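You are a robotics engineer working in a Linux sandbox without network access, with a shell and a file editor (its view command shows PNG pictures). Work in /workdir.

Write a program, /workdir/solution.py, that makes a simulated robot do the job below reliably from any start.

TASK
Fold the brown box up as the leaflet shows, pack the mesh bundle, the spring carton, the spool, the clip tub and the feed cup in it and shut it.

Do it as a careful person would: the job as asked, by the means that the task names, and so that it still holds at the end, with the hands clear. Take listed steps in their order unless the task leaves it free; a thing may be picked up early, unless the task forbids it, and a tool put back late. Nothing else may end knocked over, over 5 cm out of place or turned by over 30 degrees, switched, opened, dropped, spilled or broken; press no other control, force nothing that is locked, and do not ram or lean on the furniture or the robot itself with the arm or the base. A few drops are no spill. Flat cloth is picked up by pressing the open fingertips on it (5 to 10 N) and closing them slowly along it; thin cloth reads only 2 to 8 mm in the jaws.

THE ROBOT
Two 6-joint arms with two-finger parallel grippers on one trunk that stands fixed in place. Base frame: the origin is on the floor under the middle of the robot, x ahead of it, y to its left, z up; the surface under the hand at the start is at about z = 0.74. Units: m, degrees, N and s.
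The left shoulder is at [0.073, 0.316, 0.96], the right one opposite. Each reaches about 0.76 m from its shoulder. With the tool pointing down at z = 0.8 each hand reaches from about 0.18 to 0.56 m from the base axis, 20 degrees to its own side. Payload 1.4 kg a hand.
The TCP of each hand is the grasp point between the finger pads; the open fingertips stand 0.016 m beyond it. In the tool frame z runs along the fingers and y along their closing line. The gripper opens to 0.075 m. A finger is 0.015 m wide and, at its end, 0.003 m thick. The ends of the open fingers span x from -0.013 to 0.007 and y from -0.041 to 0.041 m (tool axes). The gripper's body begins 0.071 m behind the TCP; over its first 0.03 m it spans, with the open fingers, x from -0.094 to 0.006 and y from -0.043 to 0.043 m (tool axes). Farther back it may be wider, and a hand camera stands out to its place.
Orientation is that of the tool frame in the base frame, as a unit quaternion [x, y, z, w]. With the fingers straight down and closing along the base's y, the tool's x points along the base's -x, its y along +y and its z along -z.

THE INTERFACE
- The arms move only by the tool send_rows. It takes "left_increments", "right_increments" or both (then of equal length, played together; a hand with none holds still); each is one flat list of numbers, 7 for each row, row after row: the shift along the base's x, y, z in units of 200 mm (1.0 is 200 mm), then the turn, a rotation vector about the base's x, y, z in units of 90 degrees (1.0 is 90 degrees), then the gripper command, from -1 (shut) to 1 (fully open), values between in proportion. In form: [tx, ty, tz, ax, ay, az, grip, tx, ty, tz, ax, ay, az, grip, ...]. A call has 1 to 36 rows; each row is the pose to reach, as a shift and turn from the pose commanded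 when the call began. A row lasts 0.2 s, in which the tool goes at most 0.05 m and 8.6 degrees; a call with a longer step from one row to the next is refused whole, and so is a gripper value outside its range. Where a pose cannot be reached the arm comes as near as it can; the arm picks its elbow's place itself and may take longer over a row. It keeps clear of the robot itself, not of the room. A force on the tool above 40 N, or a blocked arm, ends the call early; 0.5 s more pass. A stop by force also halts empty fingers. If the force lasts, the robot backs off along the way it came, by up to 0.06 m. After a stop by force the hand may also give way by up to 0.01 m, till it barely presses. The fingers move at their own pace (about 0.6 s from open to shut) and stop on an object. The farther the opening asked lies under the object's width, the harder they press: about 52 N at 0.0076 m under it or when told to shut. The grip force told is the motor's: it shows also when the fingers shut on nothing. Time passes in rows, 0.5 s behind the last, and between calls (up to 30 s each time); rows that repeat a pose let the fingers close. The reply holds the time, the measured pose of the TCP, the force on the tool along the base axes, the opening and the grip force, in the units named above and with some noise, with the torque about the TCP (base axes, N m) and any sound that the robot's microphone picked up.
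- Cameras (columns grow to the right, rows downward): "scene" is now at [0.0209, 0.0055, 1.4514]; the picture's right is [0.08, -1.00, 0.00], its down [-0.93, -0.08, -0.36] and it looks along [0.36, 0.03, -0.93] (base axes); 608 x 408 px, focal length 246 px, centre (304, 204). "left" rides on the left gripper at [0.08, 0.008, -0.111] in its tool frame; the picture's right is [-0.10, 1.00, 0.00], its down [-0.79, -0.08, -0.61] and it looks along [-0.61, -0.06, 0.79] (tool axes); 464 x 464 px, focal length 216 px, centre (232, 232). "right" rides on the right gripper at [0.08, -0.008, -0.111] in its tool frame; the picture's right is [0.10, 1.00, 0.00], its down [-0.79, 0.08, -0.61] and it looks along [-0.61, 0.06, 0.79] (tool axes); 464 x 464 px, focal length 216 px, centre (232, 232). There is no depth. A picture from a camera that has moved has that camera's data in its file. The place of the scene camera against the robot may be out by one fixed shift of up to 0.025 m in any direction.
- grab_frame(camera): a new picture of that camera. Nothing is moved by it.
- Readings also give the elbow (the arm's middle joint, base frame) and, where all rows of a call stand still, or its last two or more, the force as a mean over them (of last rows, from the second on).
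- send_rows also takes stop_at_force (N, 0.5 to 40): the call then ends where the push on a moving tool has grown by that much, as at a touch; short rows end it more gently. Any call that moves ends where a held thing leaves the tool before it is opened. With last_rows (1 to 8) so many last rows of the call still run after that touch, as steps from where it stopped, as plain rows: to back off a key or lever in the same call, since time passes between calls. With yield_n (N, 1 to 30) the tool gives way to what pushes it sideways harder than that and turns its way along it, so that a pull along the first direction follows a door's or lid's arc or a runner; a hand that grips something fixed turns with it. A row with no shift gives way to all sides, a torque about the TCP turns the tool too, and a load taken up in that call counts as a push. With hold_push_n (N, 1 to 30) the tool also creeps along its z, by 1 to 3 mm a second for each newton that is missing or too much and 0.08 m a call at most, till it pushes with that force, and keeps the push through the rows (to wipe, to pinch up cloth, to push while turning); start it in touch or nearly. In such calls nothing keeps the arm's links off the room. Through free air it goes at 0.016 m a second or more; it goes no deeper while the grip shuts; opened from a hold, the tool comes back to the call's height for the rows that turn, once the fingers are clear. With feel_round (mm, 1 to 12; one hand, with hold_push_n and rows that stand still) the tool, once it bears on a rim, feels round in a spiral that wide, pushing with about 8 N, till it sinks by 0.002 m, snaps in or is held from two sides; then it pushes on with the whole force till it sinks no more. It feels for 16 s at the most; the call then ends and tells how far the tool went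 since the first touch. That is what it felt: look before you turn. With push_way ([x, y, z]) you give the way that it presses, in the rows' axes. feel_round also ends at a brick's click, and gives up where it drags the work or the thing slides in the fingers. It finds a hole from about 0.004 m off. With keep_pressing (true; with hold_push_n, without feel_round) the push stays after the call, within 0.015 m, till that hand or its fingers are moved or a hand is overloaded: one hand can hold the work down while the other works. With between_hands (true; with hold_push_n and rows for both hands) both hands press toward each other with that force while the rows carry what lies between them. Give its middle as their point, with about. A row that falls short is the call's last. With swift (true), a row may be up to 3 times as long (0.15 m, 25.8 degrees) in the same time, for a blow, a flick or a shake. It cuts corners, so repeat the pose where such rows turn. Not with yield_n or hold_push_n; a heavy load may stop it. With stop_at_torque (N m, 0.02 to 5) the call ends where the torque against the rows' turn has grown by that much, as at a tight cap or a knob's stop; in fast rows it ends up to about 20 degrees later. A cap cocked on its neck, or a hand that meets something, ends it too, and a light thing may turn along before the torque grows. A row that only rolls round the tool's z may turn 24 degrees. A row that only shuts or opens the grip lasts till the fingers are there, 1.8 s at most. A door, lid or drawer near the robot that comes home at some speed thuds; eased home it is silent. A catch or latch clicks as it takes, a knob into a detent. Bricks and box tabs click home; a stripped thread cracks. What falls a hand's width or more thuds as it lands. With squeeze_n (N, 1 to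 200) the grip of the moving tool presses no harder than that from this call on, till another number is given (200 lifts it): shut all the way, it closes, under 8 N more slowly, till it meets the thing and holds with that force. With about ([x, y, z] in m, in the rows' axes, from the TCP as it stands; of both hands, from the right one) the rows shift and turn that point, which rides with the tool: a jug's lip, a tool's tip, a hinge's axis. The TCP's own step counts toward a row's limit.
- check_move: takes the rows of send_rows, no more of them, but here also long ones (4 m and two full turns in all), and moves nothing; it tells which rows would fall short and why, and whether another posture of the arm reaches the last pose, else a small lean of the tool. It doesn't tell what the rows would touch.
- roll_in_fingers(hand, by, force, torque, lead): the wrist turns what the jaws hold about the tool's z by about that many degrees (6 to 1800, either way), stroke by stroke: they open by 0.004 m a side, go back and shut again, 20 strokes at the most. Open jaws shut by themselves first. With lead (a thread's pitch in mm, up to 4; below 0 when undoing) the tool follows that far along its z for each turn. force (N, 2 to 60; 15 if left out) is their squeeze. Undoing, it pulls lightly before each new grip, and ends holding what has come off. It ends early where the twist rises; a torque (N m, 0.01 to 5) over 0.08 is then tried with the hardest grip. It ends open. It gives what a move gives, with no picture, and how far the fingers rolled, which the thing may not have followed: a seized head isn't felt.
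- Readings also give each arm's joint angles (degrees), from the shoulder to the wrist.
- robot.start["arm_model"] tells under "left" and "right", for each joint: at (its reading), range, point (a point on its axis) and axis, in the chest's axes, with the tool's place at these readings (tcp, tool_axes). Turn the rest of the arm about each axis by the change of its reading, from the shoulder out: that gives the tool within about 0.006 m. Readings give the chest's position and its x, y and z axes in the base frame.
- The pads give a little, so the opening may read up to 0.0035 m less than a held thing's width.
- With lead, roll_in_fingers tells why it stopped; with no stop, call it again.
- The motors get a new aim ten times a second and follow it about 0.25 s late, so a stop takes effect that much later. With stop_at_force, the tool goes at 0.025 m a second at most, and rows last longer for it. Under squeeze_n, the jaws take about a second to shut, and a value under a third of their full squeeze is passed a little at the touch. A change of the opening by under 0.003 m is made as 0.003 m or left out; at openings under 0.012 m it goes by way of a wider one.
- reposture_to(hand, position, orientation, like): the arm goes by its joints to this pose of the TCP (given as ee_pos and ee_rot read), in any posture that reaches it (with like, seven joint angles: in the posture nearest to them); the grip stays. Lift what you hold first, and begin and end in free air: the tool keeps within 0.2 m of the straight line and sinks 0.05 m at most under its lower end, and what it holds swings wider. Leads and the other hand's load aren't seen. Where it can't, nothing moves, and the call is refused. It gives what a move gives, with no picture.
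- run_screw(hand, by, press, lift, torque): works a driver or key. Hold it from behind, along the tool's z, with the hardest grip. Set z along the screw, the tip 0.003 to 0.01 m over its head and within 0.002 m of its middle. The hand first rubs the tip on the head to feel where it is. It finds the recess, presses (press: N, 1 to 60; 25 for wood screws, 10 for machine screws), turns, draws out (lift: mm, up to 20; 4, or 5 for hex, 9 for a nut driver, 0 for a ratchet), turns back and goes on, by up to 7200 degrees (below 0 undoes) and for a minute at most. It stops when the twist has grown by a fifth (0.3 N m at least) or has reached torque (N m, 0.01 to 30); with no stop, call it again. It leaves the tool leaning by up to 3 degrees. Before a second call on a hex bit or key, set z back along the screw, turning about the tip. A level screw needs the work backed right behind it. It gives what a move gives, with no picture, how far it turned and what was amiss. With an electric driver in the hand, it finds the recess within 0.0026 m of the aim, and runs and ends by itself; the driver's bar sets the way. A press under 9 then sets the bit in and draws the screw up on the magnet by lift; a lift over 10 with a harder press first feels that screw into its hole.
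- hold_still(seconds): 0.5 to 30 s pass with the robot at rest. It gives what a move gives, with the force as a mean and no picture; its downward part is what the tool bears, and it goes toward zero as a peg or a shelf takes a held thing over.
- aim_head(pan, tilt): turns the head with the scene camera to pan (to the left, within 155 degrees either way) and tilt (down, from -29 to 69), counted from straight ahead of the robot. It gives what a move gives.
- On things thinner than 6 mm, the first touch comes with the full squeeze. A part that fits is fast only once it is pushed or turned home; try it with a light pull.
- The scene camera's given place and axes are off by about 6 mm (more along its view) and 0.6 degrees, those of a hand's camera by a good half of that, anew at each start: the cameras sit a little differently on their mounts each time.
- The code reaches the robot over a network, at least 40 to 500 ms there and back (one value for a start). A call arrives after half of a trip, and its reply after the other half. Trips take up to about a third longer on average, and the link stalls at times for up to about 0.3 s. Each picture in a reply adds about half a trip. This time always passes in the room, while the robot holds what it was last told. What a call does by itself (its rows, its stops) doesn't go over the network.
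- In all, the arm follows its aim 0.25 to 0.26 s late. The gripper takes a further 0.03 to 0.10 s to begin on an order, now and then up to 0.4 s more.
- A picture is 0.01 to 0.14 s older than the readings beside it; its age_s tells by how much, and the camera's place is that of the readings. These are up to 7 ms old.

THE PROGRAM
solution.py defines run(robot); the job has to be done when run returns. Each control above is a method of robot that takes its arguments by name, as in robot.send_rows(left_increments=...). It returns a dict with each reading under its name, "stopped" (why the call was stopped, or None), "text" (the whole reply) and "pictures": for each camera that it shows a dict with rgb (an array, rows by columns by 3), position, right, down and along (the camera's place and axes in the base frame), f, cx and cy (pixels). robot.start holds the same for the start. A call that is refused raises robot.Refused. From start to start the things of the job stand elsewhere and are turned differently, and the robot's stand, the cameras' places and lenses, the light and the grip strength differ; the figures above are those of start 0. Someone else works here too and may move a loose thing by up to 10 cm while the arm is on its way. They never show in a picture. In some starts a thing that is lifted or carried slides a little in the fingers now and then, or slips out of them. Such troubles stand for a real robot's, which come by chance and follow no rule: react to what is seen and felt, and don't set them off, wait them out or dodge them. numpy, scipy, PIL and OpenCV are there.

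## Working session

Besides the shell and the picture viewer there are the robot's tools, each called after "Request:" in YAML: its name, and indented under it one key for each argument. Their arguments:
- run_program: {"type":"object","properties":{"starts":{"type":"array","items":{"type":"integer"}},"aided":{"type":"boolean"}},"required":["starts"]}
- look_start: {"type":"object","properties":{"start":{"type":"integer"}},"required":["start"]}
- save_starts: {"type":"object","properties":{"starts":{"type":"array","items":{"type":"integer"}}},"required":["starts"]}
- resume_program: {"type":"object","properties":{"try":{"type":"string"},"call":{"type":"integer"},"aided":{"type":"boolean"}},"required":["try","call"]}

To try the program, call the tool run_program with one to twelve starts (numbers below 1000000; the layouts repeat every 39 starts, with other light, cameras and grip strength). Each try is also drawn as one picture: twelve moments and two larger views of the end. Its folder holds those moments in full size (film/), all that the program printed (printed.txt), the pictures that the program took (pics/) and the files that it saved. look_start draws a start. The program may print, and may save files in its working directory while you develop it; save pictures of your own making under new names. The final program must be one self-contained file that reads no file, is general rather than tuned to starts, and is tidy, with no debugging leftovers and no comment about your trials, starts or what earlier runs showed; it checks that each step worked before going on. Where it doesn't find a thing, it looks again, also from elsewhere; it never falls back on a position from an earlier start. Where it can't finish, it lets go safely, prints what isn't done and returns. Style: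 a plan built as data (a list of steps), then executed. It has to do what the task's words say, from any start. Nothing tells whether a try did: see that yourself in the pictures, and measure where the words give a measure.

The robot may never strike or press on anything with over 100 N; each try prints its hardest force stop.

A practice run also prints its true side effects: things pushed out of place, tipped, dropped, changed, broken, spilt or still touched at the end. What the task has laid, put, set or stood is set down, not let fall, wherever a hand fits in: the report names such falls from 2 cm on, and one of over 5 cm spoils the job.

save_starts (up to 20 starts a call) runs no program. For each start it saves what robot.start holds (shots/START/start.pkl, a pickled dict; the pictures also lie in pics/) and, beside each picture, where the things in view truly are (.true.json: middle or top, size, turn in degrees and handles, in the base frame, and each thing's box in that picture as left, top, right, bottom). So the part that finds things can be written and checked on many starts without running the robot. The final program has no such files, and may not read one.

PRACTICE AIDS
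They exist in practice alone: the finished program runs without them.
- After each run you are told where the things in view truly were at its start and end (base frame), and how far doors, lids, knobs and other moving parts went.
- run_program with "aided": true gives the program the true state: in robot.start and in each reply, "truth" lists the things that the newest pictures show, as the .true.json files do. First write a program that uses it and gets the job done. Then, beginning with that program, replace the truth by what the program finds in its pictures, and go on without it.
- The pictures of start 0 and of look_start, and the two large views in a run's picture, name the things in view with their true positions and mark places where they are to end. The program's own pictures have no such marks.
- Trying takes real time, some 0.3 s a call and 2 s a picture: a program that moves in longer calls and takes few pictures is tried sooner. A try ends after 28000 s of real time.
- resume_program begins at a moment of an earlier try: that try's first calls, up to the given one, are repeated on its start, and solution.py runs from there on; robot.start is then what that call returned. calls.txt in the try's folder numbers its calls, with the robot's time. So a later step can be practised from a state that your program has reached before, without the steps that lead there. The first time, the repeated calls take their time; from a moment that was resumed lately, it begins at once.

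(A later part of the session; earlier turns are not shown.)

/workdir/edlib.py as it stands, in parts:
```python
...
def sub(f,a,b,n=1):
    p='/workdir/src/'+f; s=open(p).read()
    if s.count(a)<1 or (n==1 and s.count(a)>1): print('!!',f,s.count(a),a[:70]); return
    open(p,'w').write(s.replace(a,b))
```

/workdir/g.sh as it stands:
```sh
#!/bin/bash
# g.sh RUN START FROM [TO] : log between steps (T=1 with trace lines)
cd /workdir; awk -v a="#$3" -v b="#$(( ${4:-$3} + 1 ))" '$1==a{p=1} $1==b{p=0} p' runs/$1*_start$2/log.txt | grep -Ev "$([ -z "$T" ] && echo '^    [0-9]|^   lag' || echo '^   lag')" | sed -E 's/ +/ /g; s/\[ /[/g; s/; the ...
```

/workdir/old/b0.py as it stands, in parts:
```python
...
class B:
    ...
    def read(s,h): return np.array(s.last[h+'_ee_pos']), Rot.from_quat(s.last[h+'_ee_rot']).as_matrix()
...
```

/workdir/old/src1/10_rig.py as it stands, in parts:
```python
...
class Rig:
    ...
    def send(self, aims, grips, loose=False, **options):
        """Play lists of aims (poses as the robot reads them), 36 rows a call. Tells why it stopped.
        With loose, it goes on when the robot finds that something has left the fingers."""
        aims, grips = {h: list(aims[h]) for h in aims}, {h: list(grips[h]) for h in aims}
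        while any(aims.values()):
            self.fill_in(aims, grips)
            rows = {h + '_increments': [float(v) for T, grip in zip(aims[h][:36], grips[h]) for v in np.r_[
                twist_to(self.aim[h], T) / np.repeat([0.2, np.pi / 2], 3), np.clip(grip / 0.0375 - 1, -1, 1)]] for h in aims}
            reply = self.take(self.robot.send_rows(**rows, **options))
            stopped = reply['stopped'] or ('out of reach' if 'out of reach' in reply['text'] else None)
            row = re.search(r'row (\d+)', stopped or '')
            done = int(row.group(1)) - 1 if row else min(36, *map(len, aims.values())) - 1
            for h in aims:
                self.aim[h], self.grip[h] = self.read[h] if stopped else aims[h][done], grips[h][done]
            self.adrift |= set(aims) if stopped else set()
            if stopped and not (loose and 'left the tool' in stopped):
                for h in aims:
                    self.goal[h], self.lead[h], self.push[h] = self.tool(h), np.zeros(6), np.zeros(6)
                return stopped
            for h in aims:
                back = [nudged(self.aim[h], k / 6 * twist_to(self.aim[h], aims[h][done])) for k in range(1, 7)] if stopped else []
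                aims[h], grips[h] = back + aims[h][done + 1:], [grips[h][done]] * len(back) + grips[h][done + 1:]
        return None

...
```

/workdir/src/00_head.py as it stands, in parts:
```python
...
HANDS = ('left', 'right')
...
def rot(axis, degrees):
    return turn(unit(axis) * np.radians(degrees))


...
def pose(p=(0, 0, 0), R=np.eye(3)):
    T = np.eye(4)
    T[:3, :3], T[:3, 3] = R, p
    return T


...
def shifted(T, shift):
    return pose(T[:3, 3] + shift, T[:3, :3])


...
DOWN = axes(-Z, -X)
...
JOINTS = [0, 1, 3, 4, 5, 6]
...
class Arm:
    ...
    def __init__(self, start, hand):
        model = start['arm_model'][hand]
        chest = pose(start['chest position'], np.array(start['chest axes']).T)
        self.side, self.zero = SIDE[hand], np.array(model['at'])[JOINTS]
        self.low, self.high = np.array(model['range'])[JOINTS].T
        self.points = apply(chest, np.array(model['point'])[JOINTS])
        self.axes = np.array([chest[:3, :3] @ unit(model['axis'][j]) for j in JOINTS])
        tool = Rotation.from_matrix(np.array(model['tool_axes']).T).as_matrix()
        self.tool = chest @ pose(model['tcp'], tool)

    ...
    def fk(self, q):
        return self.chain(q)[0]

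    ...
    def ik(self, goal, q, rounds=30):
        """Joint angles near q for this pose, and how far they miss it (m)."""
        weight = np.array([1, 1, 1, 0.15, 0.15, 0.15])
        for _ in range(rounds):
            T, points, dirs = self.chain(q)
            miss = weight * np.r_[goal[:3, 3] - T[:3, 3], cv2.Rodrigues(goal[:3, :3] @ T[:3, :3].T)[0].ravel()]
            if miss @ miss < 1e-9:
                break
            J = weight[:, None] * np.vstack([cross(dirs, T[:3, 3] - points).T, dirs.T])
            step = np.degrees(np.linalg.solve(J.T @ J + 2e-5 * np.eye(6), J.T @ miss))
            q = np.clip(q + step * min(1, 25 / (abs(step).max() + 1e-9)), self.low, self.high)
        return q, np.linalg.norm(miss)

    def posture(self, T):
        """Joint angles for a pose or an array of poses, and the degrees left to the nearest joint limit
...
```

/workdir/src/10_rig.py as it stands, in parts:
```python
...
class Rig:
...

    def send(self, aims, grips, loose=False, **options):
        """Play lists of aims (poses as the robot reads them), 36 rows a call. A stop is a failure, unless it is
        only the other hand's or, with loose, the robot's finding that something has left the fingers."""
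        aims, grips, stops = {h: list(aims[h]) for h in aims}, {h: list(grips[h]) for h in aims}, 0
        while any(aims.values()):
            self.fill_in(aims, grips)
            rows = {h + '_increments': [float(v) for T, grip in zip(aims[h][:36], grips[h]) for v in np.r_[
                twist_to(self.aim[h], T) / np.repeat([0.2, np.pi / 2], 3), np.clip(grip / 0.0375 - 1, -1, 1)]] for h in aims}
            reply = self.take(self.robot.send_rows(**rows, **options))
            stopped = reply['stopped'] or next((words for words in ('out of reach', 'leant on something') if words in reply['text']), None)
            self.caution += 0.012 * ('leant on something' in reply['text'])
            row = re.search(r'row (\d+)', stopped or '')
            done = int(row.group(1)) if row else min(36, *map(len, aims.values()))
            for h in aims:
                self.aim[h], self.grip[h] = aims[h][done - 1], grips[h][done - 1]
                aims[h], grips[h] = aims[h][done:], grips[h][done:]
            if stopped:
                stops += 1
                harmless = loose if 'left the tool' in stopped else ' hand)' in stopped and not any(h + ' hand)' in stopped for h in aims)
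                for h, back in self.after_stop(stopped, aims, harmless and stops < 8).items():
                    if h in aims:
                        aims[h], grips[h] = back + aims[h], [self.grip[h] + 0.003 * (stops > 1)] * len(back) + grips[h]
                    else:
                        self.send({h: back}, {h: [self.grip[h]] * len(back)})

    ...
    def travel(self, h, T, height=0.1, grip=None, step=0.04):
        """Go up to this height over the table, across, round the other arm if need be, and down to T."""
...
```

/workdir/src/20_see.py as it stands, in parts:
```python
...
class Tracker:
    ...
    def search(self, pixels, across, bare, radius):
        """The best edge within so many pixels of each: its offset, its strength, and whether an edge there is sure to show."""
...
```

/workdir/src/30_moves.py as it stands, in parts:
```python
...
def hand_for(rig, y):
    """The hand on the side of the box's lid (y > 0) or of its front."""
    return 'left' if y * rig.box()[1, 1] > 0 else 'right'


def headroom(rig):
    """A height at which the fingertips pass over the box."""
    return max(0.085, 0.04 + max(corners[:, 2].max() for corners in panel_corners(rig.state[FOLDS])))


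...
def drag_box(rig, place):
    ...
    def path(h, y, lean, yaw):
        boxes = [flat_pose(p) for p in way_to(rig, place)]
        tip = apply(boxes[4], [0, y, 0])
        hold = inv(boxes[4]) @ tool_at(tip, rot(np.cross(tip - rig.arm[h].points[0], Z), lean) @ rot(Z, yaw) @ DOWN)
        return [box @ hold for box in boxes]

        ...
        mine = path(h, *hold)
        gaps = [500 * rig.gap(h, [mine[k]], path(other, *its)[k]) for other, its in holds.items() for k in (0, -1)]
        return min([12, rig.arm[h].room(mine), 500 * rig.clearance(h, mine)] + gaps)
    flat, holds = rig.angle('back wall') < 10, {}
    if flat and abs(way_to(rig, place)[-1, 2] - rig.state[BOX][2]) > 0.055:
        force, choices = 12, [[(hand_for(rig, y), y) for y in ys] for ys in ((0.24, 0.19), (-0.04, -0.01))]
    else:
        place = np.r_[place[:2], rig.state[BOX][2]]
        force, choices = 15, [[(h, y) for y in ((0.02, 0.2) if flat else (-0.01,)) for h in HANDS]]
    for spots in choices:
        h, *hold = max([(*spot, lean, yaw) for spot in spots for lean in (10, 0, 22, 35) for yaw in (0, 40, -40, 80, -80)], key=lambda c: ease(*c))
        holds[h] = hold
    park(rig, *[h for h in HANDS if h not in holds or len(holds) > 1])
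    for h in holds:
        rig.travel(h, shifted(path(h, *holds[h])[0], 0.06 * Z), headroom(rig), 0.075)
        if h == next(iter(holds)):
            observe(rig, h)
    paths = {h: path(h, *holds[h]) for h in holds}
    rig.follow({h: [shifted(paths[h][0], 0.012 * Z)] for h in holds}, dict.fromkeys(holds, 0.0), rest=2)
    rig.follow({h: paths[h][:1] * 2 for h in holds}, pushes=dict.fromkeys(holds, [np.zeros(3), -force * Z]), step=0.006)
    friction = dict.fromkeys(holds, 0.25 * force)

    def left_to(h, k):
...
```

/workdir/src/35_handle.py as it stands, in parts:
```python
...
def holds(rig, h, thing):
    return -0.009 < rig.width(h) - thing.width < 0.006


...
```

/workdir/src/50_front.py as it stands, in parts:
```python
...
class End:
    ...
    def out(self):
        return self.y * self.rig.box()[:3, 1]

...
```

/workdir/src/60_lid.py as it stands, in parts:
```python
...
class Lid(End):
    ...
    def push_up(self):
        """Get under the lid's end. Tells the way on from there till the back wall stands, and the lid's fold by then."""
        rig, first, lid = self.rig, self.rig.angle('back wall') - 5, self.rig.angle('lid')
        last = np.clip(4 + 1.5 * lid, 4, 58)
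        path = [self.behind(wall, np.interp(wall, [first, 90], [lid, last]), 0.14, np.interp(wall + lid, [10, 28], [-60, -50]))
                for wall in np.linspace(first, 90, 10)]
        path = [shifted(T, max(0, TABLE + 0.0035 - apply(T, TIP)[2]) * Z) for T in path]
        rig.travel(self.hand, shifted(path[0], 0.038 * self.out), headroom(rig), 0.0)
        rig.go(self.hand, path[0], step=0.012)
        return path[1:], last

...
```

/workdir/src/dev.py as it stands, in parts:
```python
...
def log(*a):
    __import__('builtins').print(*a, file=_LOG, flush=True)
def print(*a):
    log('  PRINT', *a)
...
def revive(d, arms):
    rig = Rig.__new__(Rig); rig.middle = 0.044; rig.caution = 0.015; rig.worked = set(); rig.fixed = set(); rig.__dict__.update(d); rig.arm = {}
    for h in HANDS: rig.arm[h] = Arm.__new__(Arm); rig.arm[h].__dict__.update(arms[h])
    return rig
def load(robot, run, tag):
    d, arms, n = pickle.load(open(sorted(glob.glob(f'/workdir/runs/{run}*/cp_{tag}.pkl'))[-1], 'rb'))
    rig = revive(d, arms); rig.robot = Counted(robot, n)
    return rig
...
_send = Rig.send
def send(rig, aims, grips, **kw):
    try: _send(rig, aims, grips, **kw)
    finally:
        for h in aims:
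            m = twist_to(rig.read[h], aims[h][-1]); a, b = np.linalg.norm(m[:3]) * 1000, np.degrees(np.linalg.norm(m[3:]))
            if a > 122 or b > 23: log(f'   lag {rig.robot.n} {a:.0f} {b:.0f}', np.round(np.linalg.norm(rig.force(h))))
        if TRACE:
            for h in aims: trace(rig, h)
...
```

```bash
cd /workdir; T=1 ./g.sh 123 36 19 | cut -c1-200 | head -90
```

```text
#19 the inner wall over and lock its tabs @475 t912
 476 H25 l [51.1 -164.9 19.2] [51.1 -114.6 74.9] g 75.0 0 -48 F [0 0 2]
 477 H25 l [51.9 -124 4.9] [51.8 -73.8 60.6] g 75.0 0 -48 F [-3 -1 -2]
 478 H25 l [51.9 -123.4 9.8] [51.9 -73.2 65.5] g 75.0 0 -48 F [-3 -3 -2]
 479 H26 l [52.1 -121.8 13.8] [52.1 -71.6 69.5] g 75.0 0 -48 F [-3 -2 -4] FW=26
 480 H25 l [52.2 -120.1 16.9] [52.2 -69.8 72.6] g 75.0 0 -48 F [1 0 0] FW=31
 481 H26 l [51.7 -118.9 18.3] [52.1 -69.2 74.4] g 75.0 0 -48 F [1 0 -2]
 482 H26 l [52 -114.3 23.4] [51.9 -66.9 81.6] g 75.0 0 -51 F [5 1 0] FW=39
 483 H26 l [52 -113 24.5] [51.9 -67.9 84.5] g 75.0 0 -53 F [5 0 -1]
 484 H25 l [51.3 -110 27.2] [50.7 -66.8 88.5] g 75.0 0 -55 F [6 -1 1] FW=47
 485 H25 l [50.5 -106.6 29.1] [50.2 -66.1 92.2] g 75.0 0 -57 F [2 -3 -1] FW=52
 486 H26 l [49.8 -97.2 33.6] [48.9 -61.2 99.4] g 75.0 0 -61 F [3 -2 2] RFE=85 FW=70
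 487 H26 l [46.2 -94.8 31.9] [46.7 -60.2 98.4] g 75.0 1 -63 F [3 -3 1] FW=76 RS=80
 488 H26 l [43.7 -89.3 31.5] [45.3 -55 98.1] g 75.0 0 -63 F [0 -5 0] RFE=89 FW=86
 489 H26 l [44.5 -87.7 34 ] [46 -56.6 94.5] g 68.1 1 -63 F [1 -2 2] FW=89
 490 H26 l [49.7 -87 33.1] [49.8 -59.1 87.7] g 61.3 1 -63 F [2 -1 1]
 491 H26 l [50.8 -88.4 34.4] [50.5 -63.7 82.8] g 54.4 1 -63 F [2 1 1] FW=85
 492 H25 l [51.1 -89.8 32.7] [50.7 -68.1 74.9] g 47.5 0 -63 F [2 -1 2] FW=83
 493 H26 l [51.1 -92 29.6] [51 -66.4 69.6] g 47.5 0 -57 F [-3 -4 -2] IW=67 FW=81
 494 H25 l [51.7 -91 31.6] [51.6 -64.1 67.1] g 44.5 2 -53 F [-3 -5 -2] IW=69 FW=83
 495 H25 l [50.9 -90.3 32.3] [50.8 -60.6 65.4] g 44.5 0 -48 F [-4 -4 -2] IW=71 FW=85
 496 H26 l [50.4 -89.1 33.3] [50.3 -58.9 61.7] g 41.5 1 -43 F [-4 -5 -1] IW=75 FW=87
 497 H26 l [50.3 -88.7 33 ] [50.2 -56.4 58.9] g 41.5 0 -39 F [-3 -3 -2] IW=79
 498 H26 l [49.9 -89.7 31.9] [50.2 -58.2 52.4] g 37.6 1 -33 F [-2 -1 0] WT=4 IW=91
 499 H25 l [50 -88.9 33 ] [50.1 -58.1 49.2] g 34.8 0 -28 F [4 -3 0] IW=95
 500 H25 l [49.4 -89 33.9] [49.6 -57 47.2] g 34.7 0 -23 F [1 -1 0] IW=97 FW=89
 501 H25 l [49.4 -88.4 34.8] [49.5 -59 43.7] g 30.7 0 -17 F [1 -2 3] IW=103
 502 H25 l [49.3 -88 36 ] [49.4 -60.7 41.1] g 27.8 0 -11 F [1 -2 6] RFE=90 WT=6 IW=108 FW=90
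 ! 503 ['row 2 (left hand): LEFT', [2, 6]] 
 504 H0 r [48.1 47.7 -4.3] [-26.6 46.7 -6.2] g 74.8 0 2 F [5 5 28] WT=9 IW=113
 505 H29 l [49.4 -88 36 ] [49.4 -62.7 37.7] g 25.3 2 -4 F [4 -3 10] IW=114 RS=82 LS=82
 506 H29 l [48.9 -87.7 35.5] [48.9 -64.2 36.6] g 23.6 13 -3 F [5 -3 13] IW=118
 ! 507 ['row 2 (left hand): LEFT', [1, 5]] 
 508 H1 r [48.3 47.5 -4.3] [-26.5 46.3 -6.1] g 74.8 0 1 F [3 4 28] WT=7
 ! 509 ['row 6 (left hand): LEFT', [1, 6]] 
 510 B400,99,179.4 H2 r [48.5 47.3 -4.3] [-26.2 45.9 -6.1] g 74.8 0 1 F [5 5 29] WT=11 IW=121 RS=84 LS=84
 511 H29 l [48.5 -88.4 27.4] [48.5 -62.8 28.6] g 25.6 2 -3 F [2 -1 13] IW=122 WT=14
 ! 512 ['row 1 (left hand): LEFT', [2, 5]] 
 ! 513 ['row 2 (left hand): LEFT', [1, 2]] 
 513 r [42.7 40 6 ] [-32.1 38.5 5.7] g 74.8 0 0 F [0 0 2] IW=125 WT=24 RS=86 LS=86
 513 l [48.8 -87.7 23.7] [48.7 -66.1 24.5] g 21.6 2 -2 F [-1 -1 1]
 PRINT the inner wall over and lock its tabs: row 2 (left hand): LEFT
 514 l [49 -102.7 23.2] [48.7 -51 25.2] g 51.7 0 -2 F [-1 0 0] RFE=85 IW=72 FW=70 WT=10 RS=82 LS=80 LFE=88
 515 l [50.3 -104.3 83.1] [49.9 -52.7 84.7] g 51.6 0 -2 F [0 1 -2] RFE=82 FW=52
 516 l [50.1 -104.2 83.2] [49.8 -52.7 84.8] g 51.6 0 -2 F [0 -1 -2]
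 518 l [162.7 -287.3 316 ] [162.3 -235.7 315.9] g 51.6 0 0 F [-1 2 -1]
 519 r [42.7 40 6.2] [-32.2 38.4 6 ] g 75.0 0 0 F [0 1 1]
 520 r [43.9 41.1 61.4] [-31.1 39.5 60.8] g 75.0 0 0 F [0 2 -2]
 521 r [43.4 40.7 78.6] [-31.6 39 78.1] g 75.0 0 0 F [1 1 -2]
 523 r [156.4 430.4 314.8] [156 505.4 314.9] g 75.0 0 0 F [-2 0 2]
 524 s 324 0.83 (402 102 179) e[1 2 -0.4] FW=17/52 WT=0/10 IW=68/72
 525 s 384 0.97 (402 102 179) e[2 2 -0.3] FW=47/52 WT=49/10 IW=125/72
 526 r [40.9 39.5 12.8] [-34.1 39 12.9] g 75.0 0 0 F [-3 -2 1]
 527 r [46.4 44.5 -0.6] [-28.3 43.8 -1.9] g 74.8 0 1 F [3 2 26]
 528 H26 l [51.4 -153.7 35.2] [51.6 -106.3 92.7] g 74.5 0 -51 F [0 0 1]
 529 H25 l [51.8 -114.2 21.7] [52.1 -67.1 79.4] g 74.5 0 -51 F [-2 -2 -1]
 530 H25 l [53.9 -109.4 26.4] [53.8 -64.2 85.6] g 74.5 0 -53 F [3 1 1]
 531 H27 l [50.5 -107.9 24.7] [51.2 -64.3 85.1] g 74.5 0 -54 F [3 1 1]
 532 H26 l [49.8 -106.7 26.8] [50.1 -65.2 88.9] g 74.7 0 -56 F [3 2 0] FW=56
 533 H26 l [49.9 -103.1 29.2] [50.2 -64.1 93.1] g 74.8 1 -59 F [2 1 1] FW=63
 534 H25 l [49.1 -98.1 31.3] [49.1 -62 96.7] g 74.7 1 -61 F [5 2 2] RFE=85 FW=71 RS=80
 535 H26 l [45.9 -96.6 30.8] [45.7 -60.9 96.5] g 74.8 0 -62 F [-1 -4 0] FW=76
 536 H26 l [46.8 -92 30.7] [47.3 -57 96.8] g 74.8 1 -62 F [-2 -4 -1] RFE=88 FW=84
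 537 H26 l [48.2 -90.3 32.3] [48.4 -58.6 92.4] g 67.9 1 -62 F [1 -1 1] FW=87
 538 H26 l [52.6 -88.3 31.2] [52.1 -60 85.3] g 61.1 1 -62 F [3 0 0]
 539 H27 l [51.3 -89.3 33.6] [50.9 -64.2 81.6] g 54.1 0 -62 F [3 0 0]
 540 H26 l [49.5 -89.7 33.2] [49.5 -67.9 75.2] g 47.3 1 -62 F [3 0 1] FW=85
 541 H26 l [50.1 -92.3 30.2] [50.2 -66.7 70 ] g 47.3 1 -57 F [-3 -4 -2] FW=83
 542 H25 l [50.6 -91.8 30.6] [50.7 -64.7 65.8] g 44.4 1 -52 F [-3 -4 -2]
 543 H27 l [49.9 -91.4 30.4] [49.8 -61.6 63.3] g 44.4 1 -48 F [-4 -4 -2] FW=85
 544 H25 l [50 -90.4 31.2] [49.9 -60 59.7] g 41.7 1 -43 F [-3 -3 -2] FW=86
 545 H25 l [49.9 -88.6 32.1] [49.7 -57.9 56 ] g 38.9 1 -38 F [-2 -2 -2] RFE=90 IW=74 FW=90
 546 H25 l [49.4 -89 33.2] [49.3 -56.4 54.4] g 38.9 0 -33 F [-2 -3 -2] IW=77
 547 H25 l [50.1 -89.1 34.1] [50 -57.5 50.9] g 35.8 0 -28 F [-1 -2 -1] WT=12 IW=83
 548 H27 l [49.9 -88.9 35 ] [49.8 -58.3 47.5] g 33.0 0 -22 F [3 -2 0] IW=89
 549 H26 l [49.7 -88.4 34.1] [49.5 -59.7 42.7] g 30.0 0 -17 F [1 -2 2] WT=15 IW=96
 550 H24 l [49.4 -88.4 35.1] [49.3 -59.9 40.6] g 29.0 0 -11 F [2 -4 4] IW=102
 551 H25 l [49.2 -88.5 35.1] [49 -64.6 37 ] g 24.0 43 -5 F [3 -5 8] IW=110
 552 H26 l [49.2 -88.7 29.7] [49 -62.1 30.9] g 26.6 21 -3 F [3 -3 6] IW=114 WT=19 RS=83 LS=83
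 553 H26 l [49.5 -88.3 29.2] [49.4 -64.4 30.1] g 24.0 10 -2 F [-2 -1 10] WT=22 IW=116
 554 H26 l [49.4 -88.6 28.8] [49.3 -67 29.5] g 21.6 8 -2 F [-1 0 12] WT=24 IW=118 RS=85 LS=85
 ! 555 ['row 2 (left hand): LEFT', [0, 4]] 
 556 H0 r [47.7 44.7 -4.1] [-27.1 43.9 -5.9] g 74.8 0 1 F [2 4 28] IW=125 WT=30 RS=86 LS=86
 557 H28 l [49 -89.1 19 ] [48.9 -70 19.8] g 19.1 5 -2 F [1 0 12] WT=33
 ! 558 ['row 1 (left hand): LEFT', [1, 6]] 
 559 H1 r [47.5 45.2 -4.6] [-27.3 44.4 -6.6] g 74.8 0 2 F [4 4 28] IW=123 WT=45
 560 H30 l [48.6 -89.6 12.2] [48.7 -75.3 12.7] g 14.3 4 -2 F [-1 1 7] WT=47
 ! 561 ['row 4 (left hand): LEFT', [1, 7]] 
 562 B402,101,179.8 r [47.4 44.5 -4.6] [-27.4 43.5 -6.3] g 74.8 0 1 F [3 3 30] WT=57
 563 H28 l [48.9 -90.3 12.2] [48.9 -82 12.3] g 8.3 51 -1 F [-1 3 0]
```

```bash
cd /workdir; T=1 ./g.sh 123 13 23 | cut -c1-170 | head -50
```

```text
#23 fold the near lid wing @767 t1599
 768 r [136.5 216.8 71 ] [61.5 216.6 70.2] g 75.0 0 1 F [-3 -3 -1]
 769 r 149 0.96 (399 127 182) e[-3 -3 -0.0]
 770 r [133.8 216.5 6.7] [81.9 216.4 9.8] g 52.0 0 -3 F [-1 0 2]
 771 r [135.4 218 4.1] [83.4 218 6.9] g 52.0 0 -3 F [2 2 2]
 772 r [133.1 215.6 5.2] [81.2 215.7 8.2] g 52.0 0 -3 F [0 0 -2]
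 773 r [130.9 213.1 6.8] [79 213.1 10 ] g 52.0 0 -3 F [0 1 -2]
 774 r [130.3 211.8 1.4] [78.7 211.6 4.5] g 51.7 0 -3 F [-1 1 21]
 775 r [130.1 211.5 1.9] [78.2 211.3 5 ] g 52.0 0 -3 F [2 2 8]
 776 r [121.9 211.1 2.6] [84.7 210.9 4.9] g 37.3 1 -4 F [1 1 8]
 777 r [125.7 213.1 0.3] [88.4 212.8 2.3] g 37.3 2 -3 F [-2 0 24]
 778 r [124.5 213.5 0.3] [93.9 213.2 1.7] g 30.6 24 -3 F [-1 -1 25]
 779 B401,130,181.1 r [108.8 210.8 16.1] [88.9 210.8 1.6] g 24.6 0 36 F [3 1 21]
 780 r [143.7 214.2 5.3] [92.3 214.4 4.1] g 51.5 0 1 F [-2 -1 14]
 781 r [139.8 212.5 15.6] [88.1 212.6 15.3] g 51.7 0 0 F [0 1 -2]
 782 r [134.7 214.6 71.8] [60 214.5 72.1] g 74.7 0 0 F [3 1 2]
 783 r 141 0.89 (398 127 181) e[-3 -3 0.3] RLW=-1/0
 784 r [135.8 216.8 6.1] [84.2 216.8 8.9] g 51.7 0 -3 F [1 2 2]
 785 r [133.8 215.2 5.5] [82.2 215.2 8.4] g 51.7 0 -3 F [0 0 1]
 786 r [133.8 214.8 5.4] [82.2 214.8 8.4] g 51.7 0 -3 F [0 0 -2]
 787 r [133.5 214.7 5.4] [81.8 214.7 8.4] g 51.7 0 -3 F [0 -1 -2]
 788 r [133.4 213.5 1.4] [82 213.2 4.1] g 51.5 0 -3 F [1 0 23]
 789 r [132.6 213.7 2.2] [81.2 213.4 4.9] g 51.5 0 -3 F [-1 -2 8]
 790 r [123.8 213.2 2.5] [87.1 213 4.7] g 36.8 1 -3 F [0 0 5]
 791 r [127.1 215 0.5] [90.3 214.8 2.3] g 36.8 2 -3 F [-2 -2 25]
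 792 r [126.4 214.9 0.5] [96 214.8 1.7] g 30.4 22 -2 F [0 -2 25]
 793 r [109.7 213.2 16.5] [89.8 213.2 1.6] g 24.8 0 37 F [4 1 21]
 794 r [144.5 213.8 5.2] [92.9 213.9 3.7] g 51.7 0 2 F [-1 0 14]
 795 r [142.9 214.1 15.7] [91.2 214.2 14.6] g 51.7 0 1 F [1 1 -1]
 796 r [133.4 215.4 70.9] [58.7 215.4 70.6] g 74.7 0 0 F [2 2 0]
 797 r 135 0.85 (397 126 181) e[-3 -3 0.0] RLW=-2/0 LBE=98/94
 798 r [133.2 215.8 6.5] [81.5 215.6 9.3] g 51.7 0 -3 F [0 1 2]
 799 r [132.6 216.5 4.7] [81 216.6 7.6] g 51.7 0 -3 F [3 2 0]
 800 r [132.4 215 4.7] [80.8 214.9 7.6] g 51.7 0 -3 F [1 1 -2]
 801 r [132.5 215.1 5.7] [80.8 214.9 8.4] g 51.7 0 -3 F [-1 1 -2]
 802 r [131.9 212.1 1.3] [80.5 211.9 4.1] g 51.5 0 -3 F [-2 -2 22]
 803 r [131.3 212 2.2] [79.7 211.5 5 ] g 51.7 0 -3 F [2 2 7]
 804 B400,129,180.3 r [122.3 210.6 2.4] [85.4 210.3 4.7] g 37.0 2 -4 F [0 -1 7]
 805 r [123.9 211.2 1.1] [86.9 210.9 3.1] g 37.0 2 -3 F [1 2 24]
 806 r [123.7 212.5 1 ] [93.7 212.2 2.3] g 30.1 23 -2 F [-1 1 25]
 807 r [108.4 210.9 16.3] [88.8 211 1.8] g 24.4 0 37 F [4 2 20]
 808 r [143.1 214 5.6] [91.8 214.1 4.1] g 51.3 0 2 F [-2 -1 14]
 809 r [140.1 213.2 15.6] [88.6 213.1 15.1] g 51.5 0 1 F [1 0 -3]
 810 r [133.2 214.9 71.3] [58.2 214.9 71.3] g 75.0 0 0 F [2 2 1]
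 811 r 141 0.89 (397 126 180) e[-3 -3 0.2] RLW=-1/0 LBE=98/94
 812 r [132.5 216.7 6.5] [80.5 216.8 9.6] g 52.0 0 -3 F [-1 0 2]
 813 r [133.5 216.9 4 ] [81.6 216.9 6.6] g 52.0 0 -3 F [1 1 0]
 814 r [131.4 214.3 5.2] [79.4 214.4 8.1] g 52.0 0 -3 F [-1 1 -2]
 815 r [130.6 213.4 6.7] [78.6 213.5 9.8] g 52.0 0 -3 F [-2 -2 -1]
 816 r [133.4 215 1.3] [81.8 215 4 ] g 51.7 0 -3 F [-2 -1 23]
```

```bash
cd /workdir; T=1 ./g.sh 123 13 23 | cut -c1-130 | awk 'NR>50' | grep -v " g 5[12]" | tail -75 | head -60; T=1 ./g.sh 123 21 23 | cut -c1-130 | head -18
```

```text
 846 B398,128,179.1 r [123.8 214.5 2.6] [86.8 214.2 4.8] g 37.0 1 -3 F [-1 1 5]
 847 r [126.8 216.6 0.5] [89.6 216.3 2.5] g 37.3 2 -3 F [-3 -1 24]
 848 r [125.9 216.6 0.3] [95.3 216.4 1.9] g 30.6 23 -3 F [-3 -1 25]
 849 r [108.3 214.4 17.3] [89.3 214.5 1 ] g 25.1 0 41 F [4 2 20]
 852 r [132.6 215.4 71.1] [57.6 215.4 71.1] g 75.0 0 0 F [3 2 0]
 853 r 144 0.9 (395 125 179) e[-3 -3 -0.1] RLW=-1/0 LBE=99/94
 860 B397,127,178.1 r [123.5 213 2.8] [86.3 213.1 4.9] g 37.3 1 -3 F [1 1 6]
 861 r [126.6 215 0.8] [89.3 215 2.6] g 37.3 2 -3 F [-2 0 23]
 862 r [125.4 214.9 1 ] [94.8 214.9 2.3] g 30.6 24 -2 F [-2 -1 25]
 863 r [108.2 213.3 16.9] [89.5 213.4 1 ] g 24.6 0 40 F [4 1 21]
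 866 r [133.7 215.1 70.5] [59 215.4 70.4] g 74.7 0 0 F [2 2 1]
 867 r 141 0.88 (394 124 178) e[-3 -3 0.0] RLW=-0/0 LBE=99/94
 874 B396,126,177.8 r [123.6 214.4 2.6] [86.8 214.3 4.7] g 36.8 2 -3 F [-1 0 5]
 875 r [126.2 216.1 0.7] [89.5 215.9 2.7] g 36.8 1 -3 F [-3 -1 24]
 876 r [125.7 216.2 0.6] [95.4 215.9 2.1] g 30.4 23 -3 F [-1 0 24]
 877 r [108.3 213.8 17.2] [89.6 213.9 1.3] g 24.6 0 40 F [3 1 21]
 880 r [132.5 214.2 71.5] [57.8 214.1 71.9] g 74.7 0 0 F [3 2 0]
 881 r 144 0.89 (393 123 178) e[-3 -3 -0.1] RLW=-1/0 LBE=99/94
 888 r [121.6 213 2.8] [84.7 213.1 4.8] g 37.0 3 -3 F [1 1 6]
 889 r [124.3 215.1 0.8] [87.3 215.2 2.6] g 37.0 3 -3 F [-1 -2 22]
 890 r [122.7 215.5 1.1] [92.3 215.5 2.4] g 30.4 22 -2 F [0 -1 23] RLW=2
 891 B395,126,177.1 r [106.6 213.1 17.3] [87.9 213.3 1.3] g 24.6 0 40 F [4 1 21] RLW=0
 894 r [132 214.3 71.5] [57.3 214.1 71.8] g 74.7 0 0 F [2 2 1]
 895 r 142 0.88 (393 123 177) e[-3 -2 0.1] RLW=-1/0 LBE=99/94
 902 r [121.5 211.9 2.8] [84.6 211.9 5.1] g 37.0 2 -4 F [0 1 6]
 903 r [124.5 213.9 0.9] [87.6 213.9 3 ] g 37.0 1 -3 F [-2 -1 22]
 904 r [123.5 213.8 1.1] [93.1 213.7 2.7] g 30.4 23 -3 F [-1 1 24]
 905 r [107 212.2 17.2] [88.2 212.4 1.4] g 24.6 0 40 F [4 1 20]
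 908 r [134 215.7 70.3] [59 216 70.6] g 75.0 0 0 F [2 2 0]
 909 r 145 0.92 (392 123 177) e[-3 -3 -0.0] RLW=-0/0 LBE=100/94
 PRINT fold the near lid wing: the near lid wing stands at 0 degrees
 910 r [132.1 216.2 70.4] [57.1 216.1 70.8] g 75.0 0 0 F [2 2 1]
 911 r [131.5 216.7 130.7] [56.5 215.9 131.1] g 75.0 0 0 F [0 0 -2]
 912 r [128.1 457.1 315.9] [123.7 532 316 ] g 75.0 0 0 F [-1 -1 -1] WT=79
 913 s 469 0.99 (396 123 177) e[1 -3 -0.2]
 914 r [135.7 217.1 70.3] [60.7 217.2 69.8] g 75.0 0 0 F [1 1 2]
 915 r 135 0.88 (393 123 177) e[-2 -3 -0.1] RLW=1/0 LBE=99/94
 921 r [123.1 212.9 2.6] [86.2 213 5 ] g 37.0 1 -4 F [0 0 6]
 922 r [124.8 213 1.2] [87.6 213.1 3.3] g 37.3 2 -3 F [-1 2 24]
 923 r [124.5 213.7 1.1] [93.5 213.7 2.7] g 31.1 22 -3 F [0 1 25]
 924 B394,125,176.1 r [108.4 212.7 17.6] [89 212.8 1.1] g 25.5 0 40 F [4 0 20]
 927 r [133.8 214.5 70.7] [59.1 214.7 71.2] g 74.7 0 0 F [2 2 0]
 928 r 149 0.94 (391 123 176) e[-3 -3 0.2] RLW=-0/0 LBE=99/94
 935 r [123.5 214.7 2.3] [86 214.7 4.7] g 37.5 4 -4 F [-2 -3 8]
 936 r [126.1 216.2 0.7] [88.6 216.2 2.8] g 37.5 3 -3 F [-1 -1 24]
 937 r [125.4 216.3 0.8] [90.3 216.3 2.6] g 35.2 19 -3 F [0 1 25]
 938 r [108.5 215.1 21 ] [85.4 215.2 1.6] g 30.1 0 40 F [2 2 22] RLW=2
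 941 r [131.3 214.9 71.6] [56.3 215.1 71.7] g 75.0 0 0 F [2 1 0]
 942 r 142 0.88 (391 122 176) e[-2 -3 -0.1] RLW=1/2 LBE=99/94
 949 r [123.2 212.4 2.6] [85.9 212.1 4.8] g 37.3 2 -3 F [-1 0 6]
 950 r [125.3 214.4 0.7] [88.1 214.1 2.7] g 37.3 2 -3 F [-3 0 24]
 951 r [124.4 214.9 0.9] [94.1 214.6 2.3] g 30.4 23 -3 F [-1 -1 25] RLW=4
 952 B393,125,175.5 r [109.7 213.6 21.9] [86.8 213.1 2.2] g 30.1 22 41 F [5 1 22] RLW=48
 955 r [133.3 216.2 71.5] [58.3 216.1 71.8] g 75.0 0 0 F [3 3 1]
 956 r 142 0.89 (390 122 176) e[-2 -2 -0.0] RLW=16/16 LBE=100/94
 961 r [129.2 211.8 1.7] [78.7 211.7 4.7] g 50.6 0 -3 F [-1 2 23]
 963 r [120.7 210.9 3.1] [84.5 210.7 5.1] g 36.3 1 -3 F [1 1 6]
 964 r [122 211.3 1.9] [85.7 211.1 3.7] g 36.3 2 -3 F [-3 0 22]
 965 r [121.6 211.3 1.9] [86.2 211.1 3.6] g 35.4 15 -3 F [-1 1 24]
 966 r [106.8 211.7 22.3] [81.7 211.4 1.8] g 32.4 0 39 F [4 3 20] RLW=65
#23 fold the near lid wing @700 t1311
 701 r [134.9 215.9 71 ] [60.2 216 71 ] g 74.7 0 0 F [-3 -1 0]
 702 r 133 0.88 (389 108 180) e[-5 -7 -1.3]
 703 r [133.7 215.3 6.5] [82.1 215.4 9.4] g 51.7 0 -3 F [0 0 1]
 704 r [134.3 215.9 5.1] [82.7 216 7.9] g 51.7 0 -3 F [2 2 1]
 705 r [131.1 213.2 6.4] [79.5 213.1 9.6] g 51.7 0 -4 F [-1 1 -1]
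 706 r [131.4 213.6 6.2] [79.8 213.4 9.3] g 51.7 0 -3 F [0 -1 -1]
 707 r [134 213.8 2.5] [82.5 213.6 5.1] g 51.6 0 -3 F [1 0 25]
 708 r [133.2 213.6 4 ] [81.7 213.5 6.7] g 51.6 0 -3 F [-1 -2 7]
 709 r [125.9 213.5 4.5] [88.8 213.4 6.4] g 37.1 3 -3 F [-1 -1 5]
 710 r [129.7 214.5 1.7] [92.5 214.3 3.5] g 37.2 3 -3 F [-2 -1 22]
 711 r [129.2 214.8 1.6] [93.6 214.6 3.2] g 35.7 19 -3 F [-2 -1 22]
 712 r [113 213.7 21.7] [89.9 213.5 2 ] g 30.4 0 41 F [1 0 20] RLW=7
 713 r [145.9 211.6 7.9] [94.6 211.7 6.2] g 51.4 0 2 F [-2 -1 15]
 714 r [144.2 214.9 18.3] [92.7 215 17.2] g 51.5 0 1 F [0 0 -3] RLW=13
 715 r [132 214.3 72.2] [57.5 214 72.1] g 74.5 0 0 F [4 2 0]
 716 r 133 0.88 (387 108 180) e[-6 -8 -1.1] RLW=14/13
 717 r [131 216.2 5.7] [79.6 216.4 8.6] g 51.5 0 -3 F [-1 0 2]
```

```bash
cd /workdir; ls runs | tail -30 | tr '\n' ' '; cat > rk.py <<'E'
import re,glob,sys
for f in sorted(sum([glob.glob(f'/workdir/runs/{p}_*/log.txt') for p in sys.argv[1:]],[])):
    step=-1; tr=[]; ang=None; pend=None; out={}
    for l in open(f):
        m=re.match(r'#(\d+)',l)
        if m: step=int(m.group(1)); tr=[]; ang=None; pend=None
        if step not in (10,11,12,22,23,24): continue
        m=re.search(r' g ([\d.]+) (-?\d+) roll (-?\d+)',l)
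        if m:
            tr.append((float(m.group(1)),int(m.group(2)),int(m.group(3))))
            if abs(tr[-1][2])>22 and len(tr)>3 and tr[-3][0]<60 and abs(tr[-2][2])<8: pend=tr[-3:]
            continue
        m=re.search(r'e\[.*?\].*? (?:IW|LS|RS|LLW|RLW|FL)=(-?\d+)(?:/(-?\d+))?',l)
        if 'e[' in l:
            key={10:'IW',24:'FL'}.get(step,'[LR]S' if step<13 else '[LR]LW')
            m=re.search(r' '+key+r'=(-?\d+)(?:/(-?\d+))?',l)
            new=int(m.group(2) or m.group(1)) if m else 0
            if pend and (ang or 0)<5: out.setdefault(step,[]).append(f'{pend[0][0]-pend[1][0]:.0f}/{pend[1][1]}>{new}')
            pend=None; ang=new
    print(f.split('/')[-2], ' | '.join(f'{k}: '+' '.join(v) for k,v in out.items()))
E
python3 rk.py 11[0-9] 12[0-9] | cut -c1-330
```

```text
112_start0 113_start0 114_start10 114_start17 114_start28 114_start4 115_start10 115_start14 115_start18 115_start22 115_start33 115_start6 116_start22 117_start0 117_start13 117_start31 117_start35 117_start6 117_start7 118_start13 119_start13 120_start35 121_start35 122_start35 123_start13 123_start21 123_start36 123_start4 123_start6 123_start7 110_start0 
111_start0 
112_start0 
113_start0 
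114_start10 
114_start17 
114_start28 
114_start4 
115_start10 
115_start14 
115_start18 
115_start22 
115_start33 
115_start6 
116_start22 
117_start0 
117_start13 
117_start31 
117_start35 
117_start6 
117_start7 
118_start13 
119_start13 
120_start35 
121_start35 
122_start35 
123_start13 10: 5/21>13 | 11: 6/20>3 5/19>18 | 12: 6/20>0 6/24>0 6/22>15 | 22: 4/22>0 4/21>12 | 23: 7/24>0 6/22>0 7/23>0 7/23>0 4/19>0 7/23>0 7/24>0 6/23>0 7/22>0 7/23>0 6/22>0 2/19>2 7/23>16 | 24: 7/24>14
123_start21 10: 1/22>14 | 11: 2/22>17 | 12: 2/18>15 | 22: 4/21>15 | 23: 2/19>13 | 24: 4/19>15
123_start36 10: 4/21>15 | 11: 3/20>15 | 12: 6/21>15 | 22: 1/20>17 | 23: 4/20>15 | 24: 1/20>18
123_start4 10: 4/24>14 | 11: 3/21>15 | 12: 4/21>15 | 22: 4/23>16 | 23: 3/19>17 | 24: 6/23>14
123_start6 10: 4/20>13 | 11: 5/20>14 | 12: 7/25>15 | 22: 5/20>2 5/22>16 | 23: 7/24>4 1/15>16 | 24: 7/23>14
123_start7 10: 1/23>16 | 11: 2/21>15 | 12: 2/22>14 | 22: 4/20>16 | 23: 1/22>14 | 24: 4/19>15
```

```bash
cd /workdir; python3 - <<'E'
exec(open('/workdir/edlib.py').read())
sub('00_head.py', """        self.low, self.high = np.array(model['range'])[JOINTS].T
""", """        self.low, self.high = np.array(model['range'])[JOINTS].T
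        self.low[2] = 15        # the elbow never goes through the straight
""")
sub('00_head.py', "J.T @ J + 2e-5 * np.eye(6), J.T @ miss))", "J.T @ J + (2e-5 + 0.15 * np.linalg.norm(miss)) * np.eye(6), J.T @ miss))")
sub('10_rig.py', "def send(self, aims, grips, loose=False, **options):", "def send(self, aims, grips, loose=False, stops=0, **options):")
sub('10_rig.py', "aims, grips, stops = {h: list(aims[h]) for h in aims}, {h: list(grips[h]) for h in aims}, 0", "aims, grips = {h: list(aims[h]) for h in aims}, {h: list(grips[h]) for h in aims}")
sub('10_rig.py', """harmless = loose if 'left the tool' in stopped else ' hand)' in stopped and not any(h + ' hand)' in stopped for h in aims)""",
 """harmless = loose and 'left the tool' in stopped or ' hand)' in stopped and not any(h + ' hand)' in stopped for h in aims)""")
sub('10_rig.py', "self.send({h: back}, {h: [self.grip[h]] * len(back)})", "self.send({h: back}, {h: [self.grip[h]] * len(back)}, loose, stops)")
sub('60_lid.py', "shifted(path[0], 0.038 * self.out), headroom(rig), 0.0)", "shifted(path[0], 0.06 * self.out), headroom(rig), 0.0)")
sub('30_moves.py', """[[(h, y) for y in ((0.02, 0.2) if flat else (-0.01,)) for h in HANDS]]""", """[[(h, y) for y in (0.02, 0.2) for h in HANDS] if flat else [(hand_for(rig, -1), -0.01)]]""")
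sub('30_moves.py', "rig.travel(h, shifted(path(h, *holds[h])[0], 0.06 * Z), headroom(rig), 0.075)", "rig.travel(h, shifted(path(h, *holds[h])[0], 0.06 * Z), 0.1, 0.075)")
sub('dev.py', "def send(rig, aims, grips, **kw):\n    try: _send(rig, aims, grips, **kw)", "def send(rig, aims, grips, *a, **kw):\n    try: _send(rig, aims, grips, *a, **kw)")
E
grep -n "a, b = np.linalg.norm(m" src/dev.py; cat mk.sh; cat e.py; cat > t1.py <<'E'
exec(open('/workdir/off.py').read())
import pickle, builtins, time; print=builtins.print
d, arms, n = pickle.load(open('/workdir/runs/123_start6/cp_26.pkl','rb'))
rig = revive(d, arms); arm=rig.arm['left']; arm.low[2]=15
rng=np.random.default_rng(0); bad=0; t=time.time()
for i in range(300):
    q=arm.posture(pose([rng.uniform(.25,.45),rng.uniform(-.1,.4),rng.uniform(.75,.9)], rot(Z,rng.uniform(-60,60))@rot(X,rng.uniform(-60,60))@DOWN))
    if q[1]<3: continue
    q=q[0]; T=arm.fk(q); q2,m=arm.ik(T, np.clip(q+rng.normal(0,8,6),arm.low,arm.high))
    if m>1e-4: bad+=1; print(m, q)
print(bad, time.time()-t)
q=arm.posture(pose([.39,-.05,.9],DOWN))[0]
for y in np.arange(-.05,-.25,-.03):
    q,m=arm.ik(pose([.39,y,.9],DOWN),q); print(q,round(m,3))
E
./mk.sh e.py; python3 t1.py
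```

```text
83:            m = twist_to(rig.read[h], aims[h][-1]); a, b = np.linalg.norm(m[:3]) * 1000, np.degrees(np.linalg.norm(m[3:]))
#!/bin/bash
cd /workdir; cat src/[0-9]*.py src/dev.py $1 > solution.py; python3 -m py_compile solution.py
TRACE=1
def run(robot): dev_run(robot)
0 0.20974993705749512
[43.1 65.4 22.3 88.  89.9 43.3] 0.014
[45.3 68.3 16.6 88.  89.8 46. ] 0.019
[47.5 69.6 15.  87.5 89.7 48.7] 0.027
[49.4 70.  15.  83.4 89.6 51.2] 0.038
[51.2 70.5 15.  79.2 89.5 53.7] 0.05
[52.9 71.1 15.  74.7 89.5 56.1] 0.061
[54.5 71.9 15.  70.1 89.6 58.3] 0.073
```

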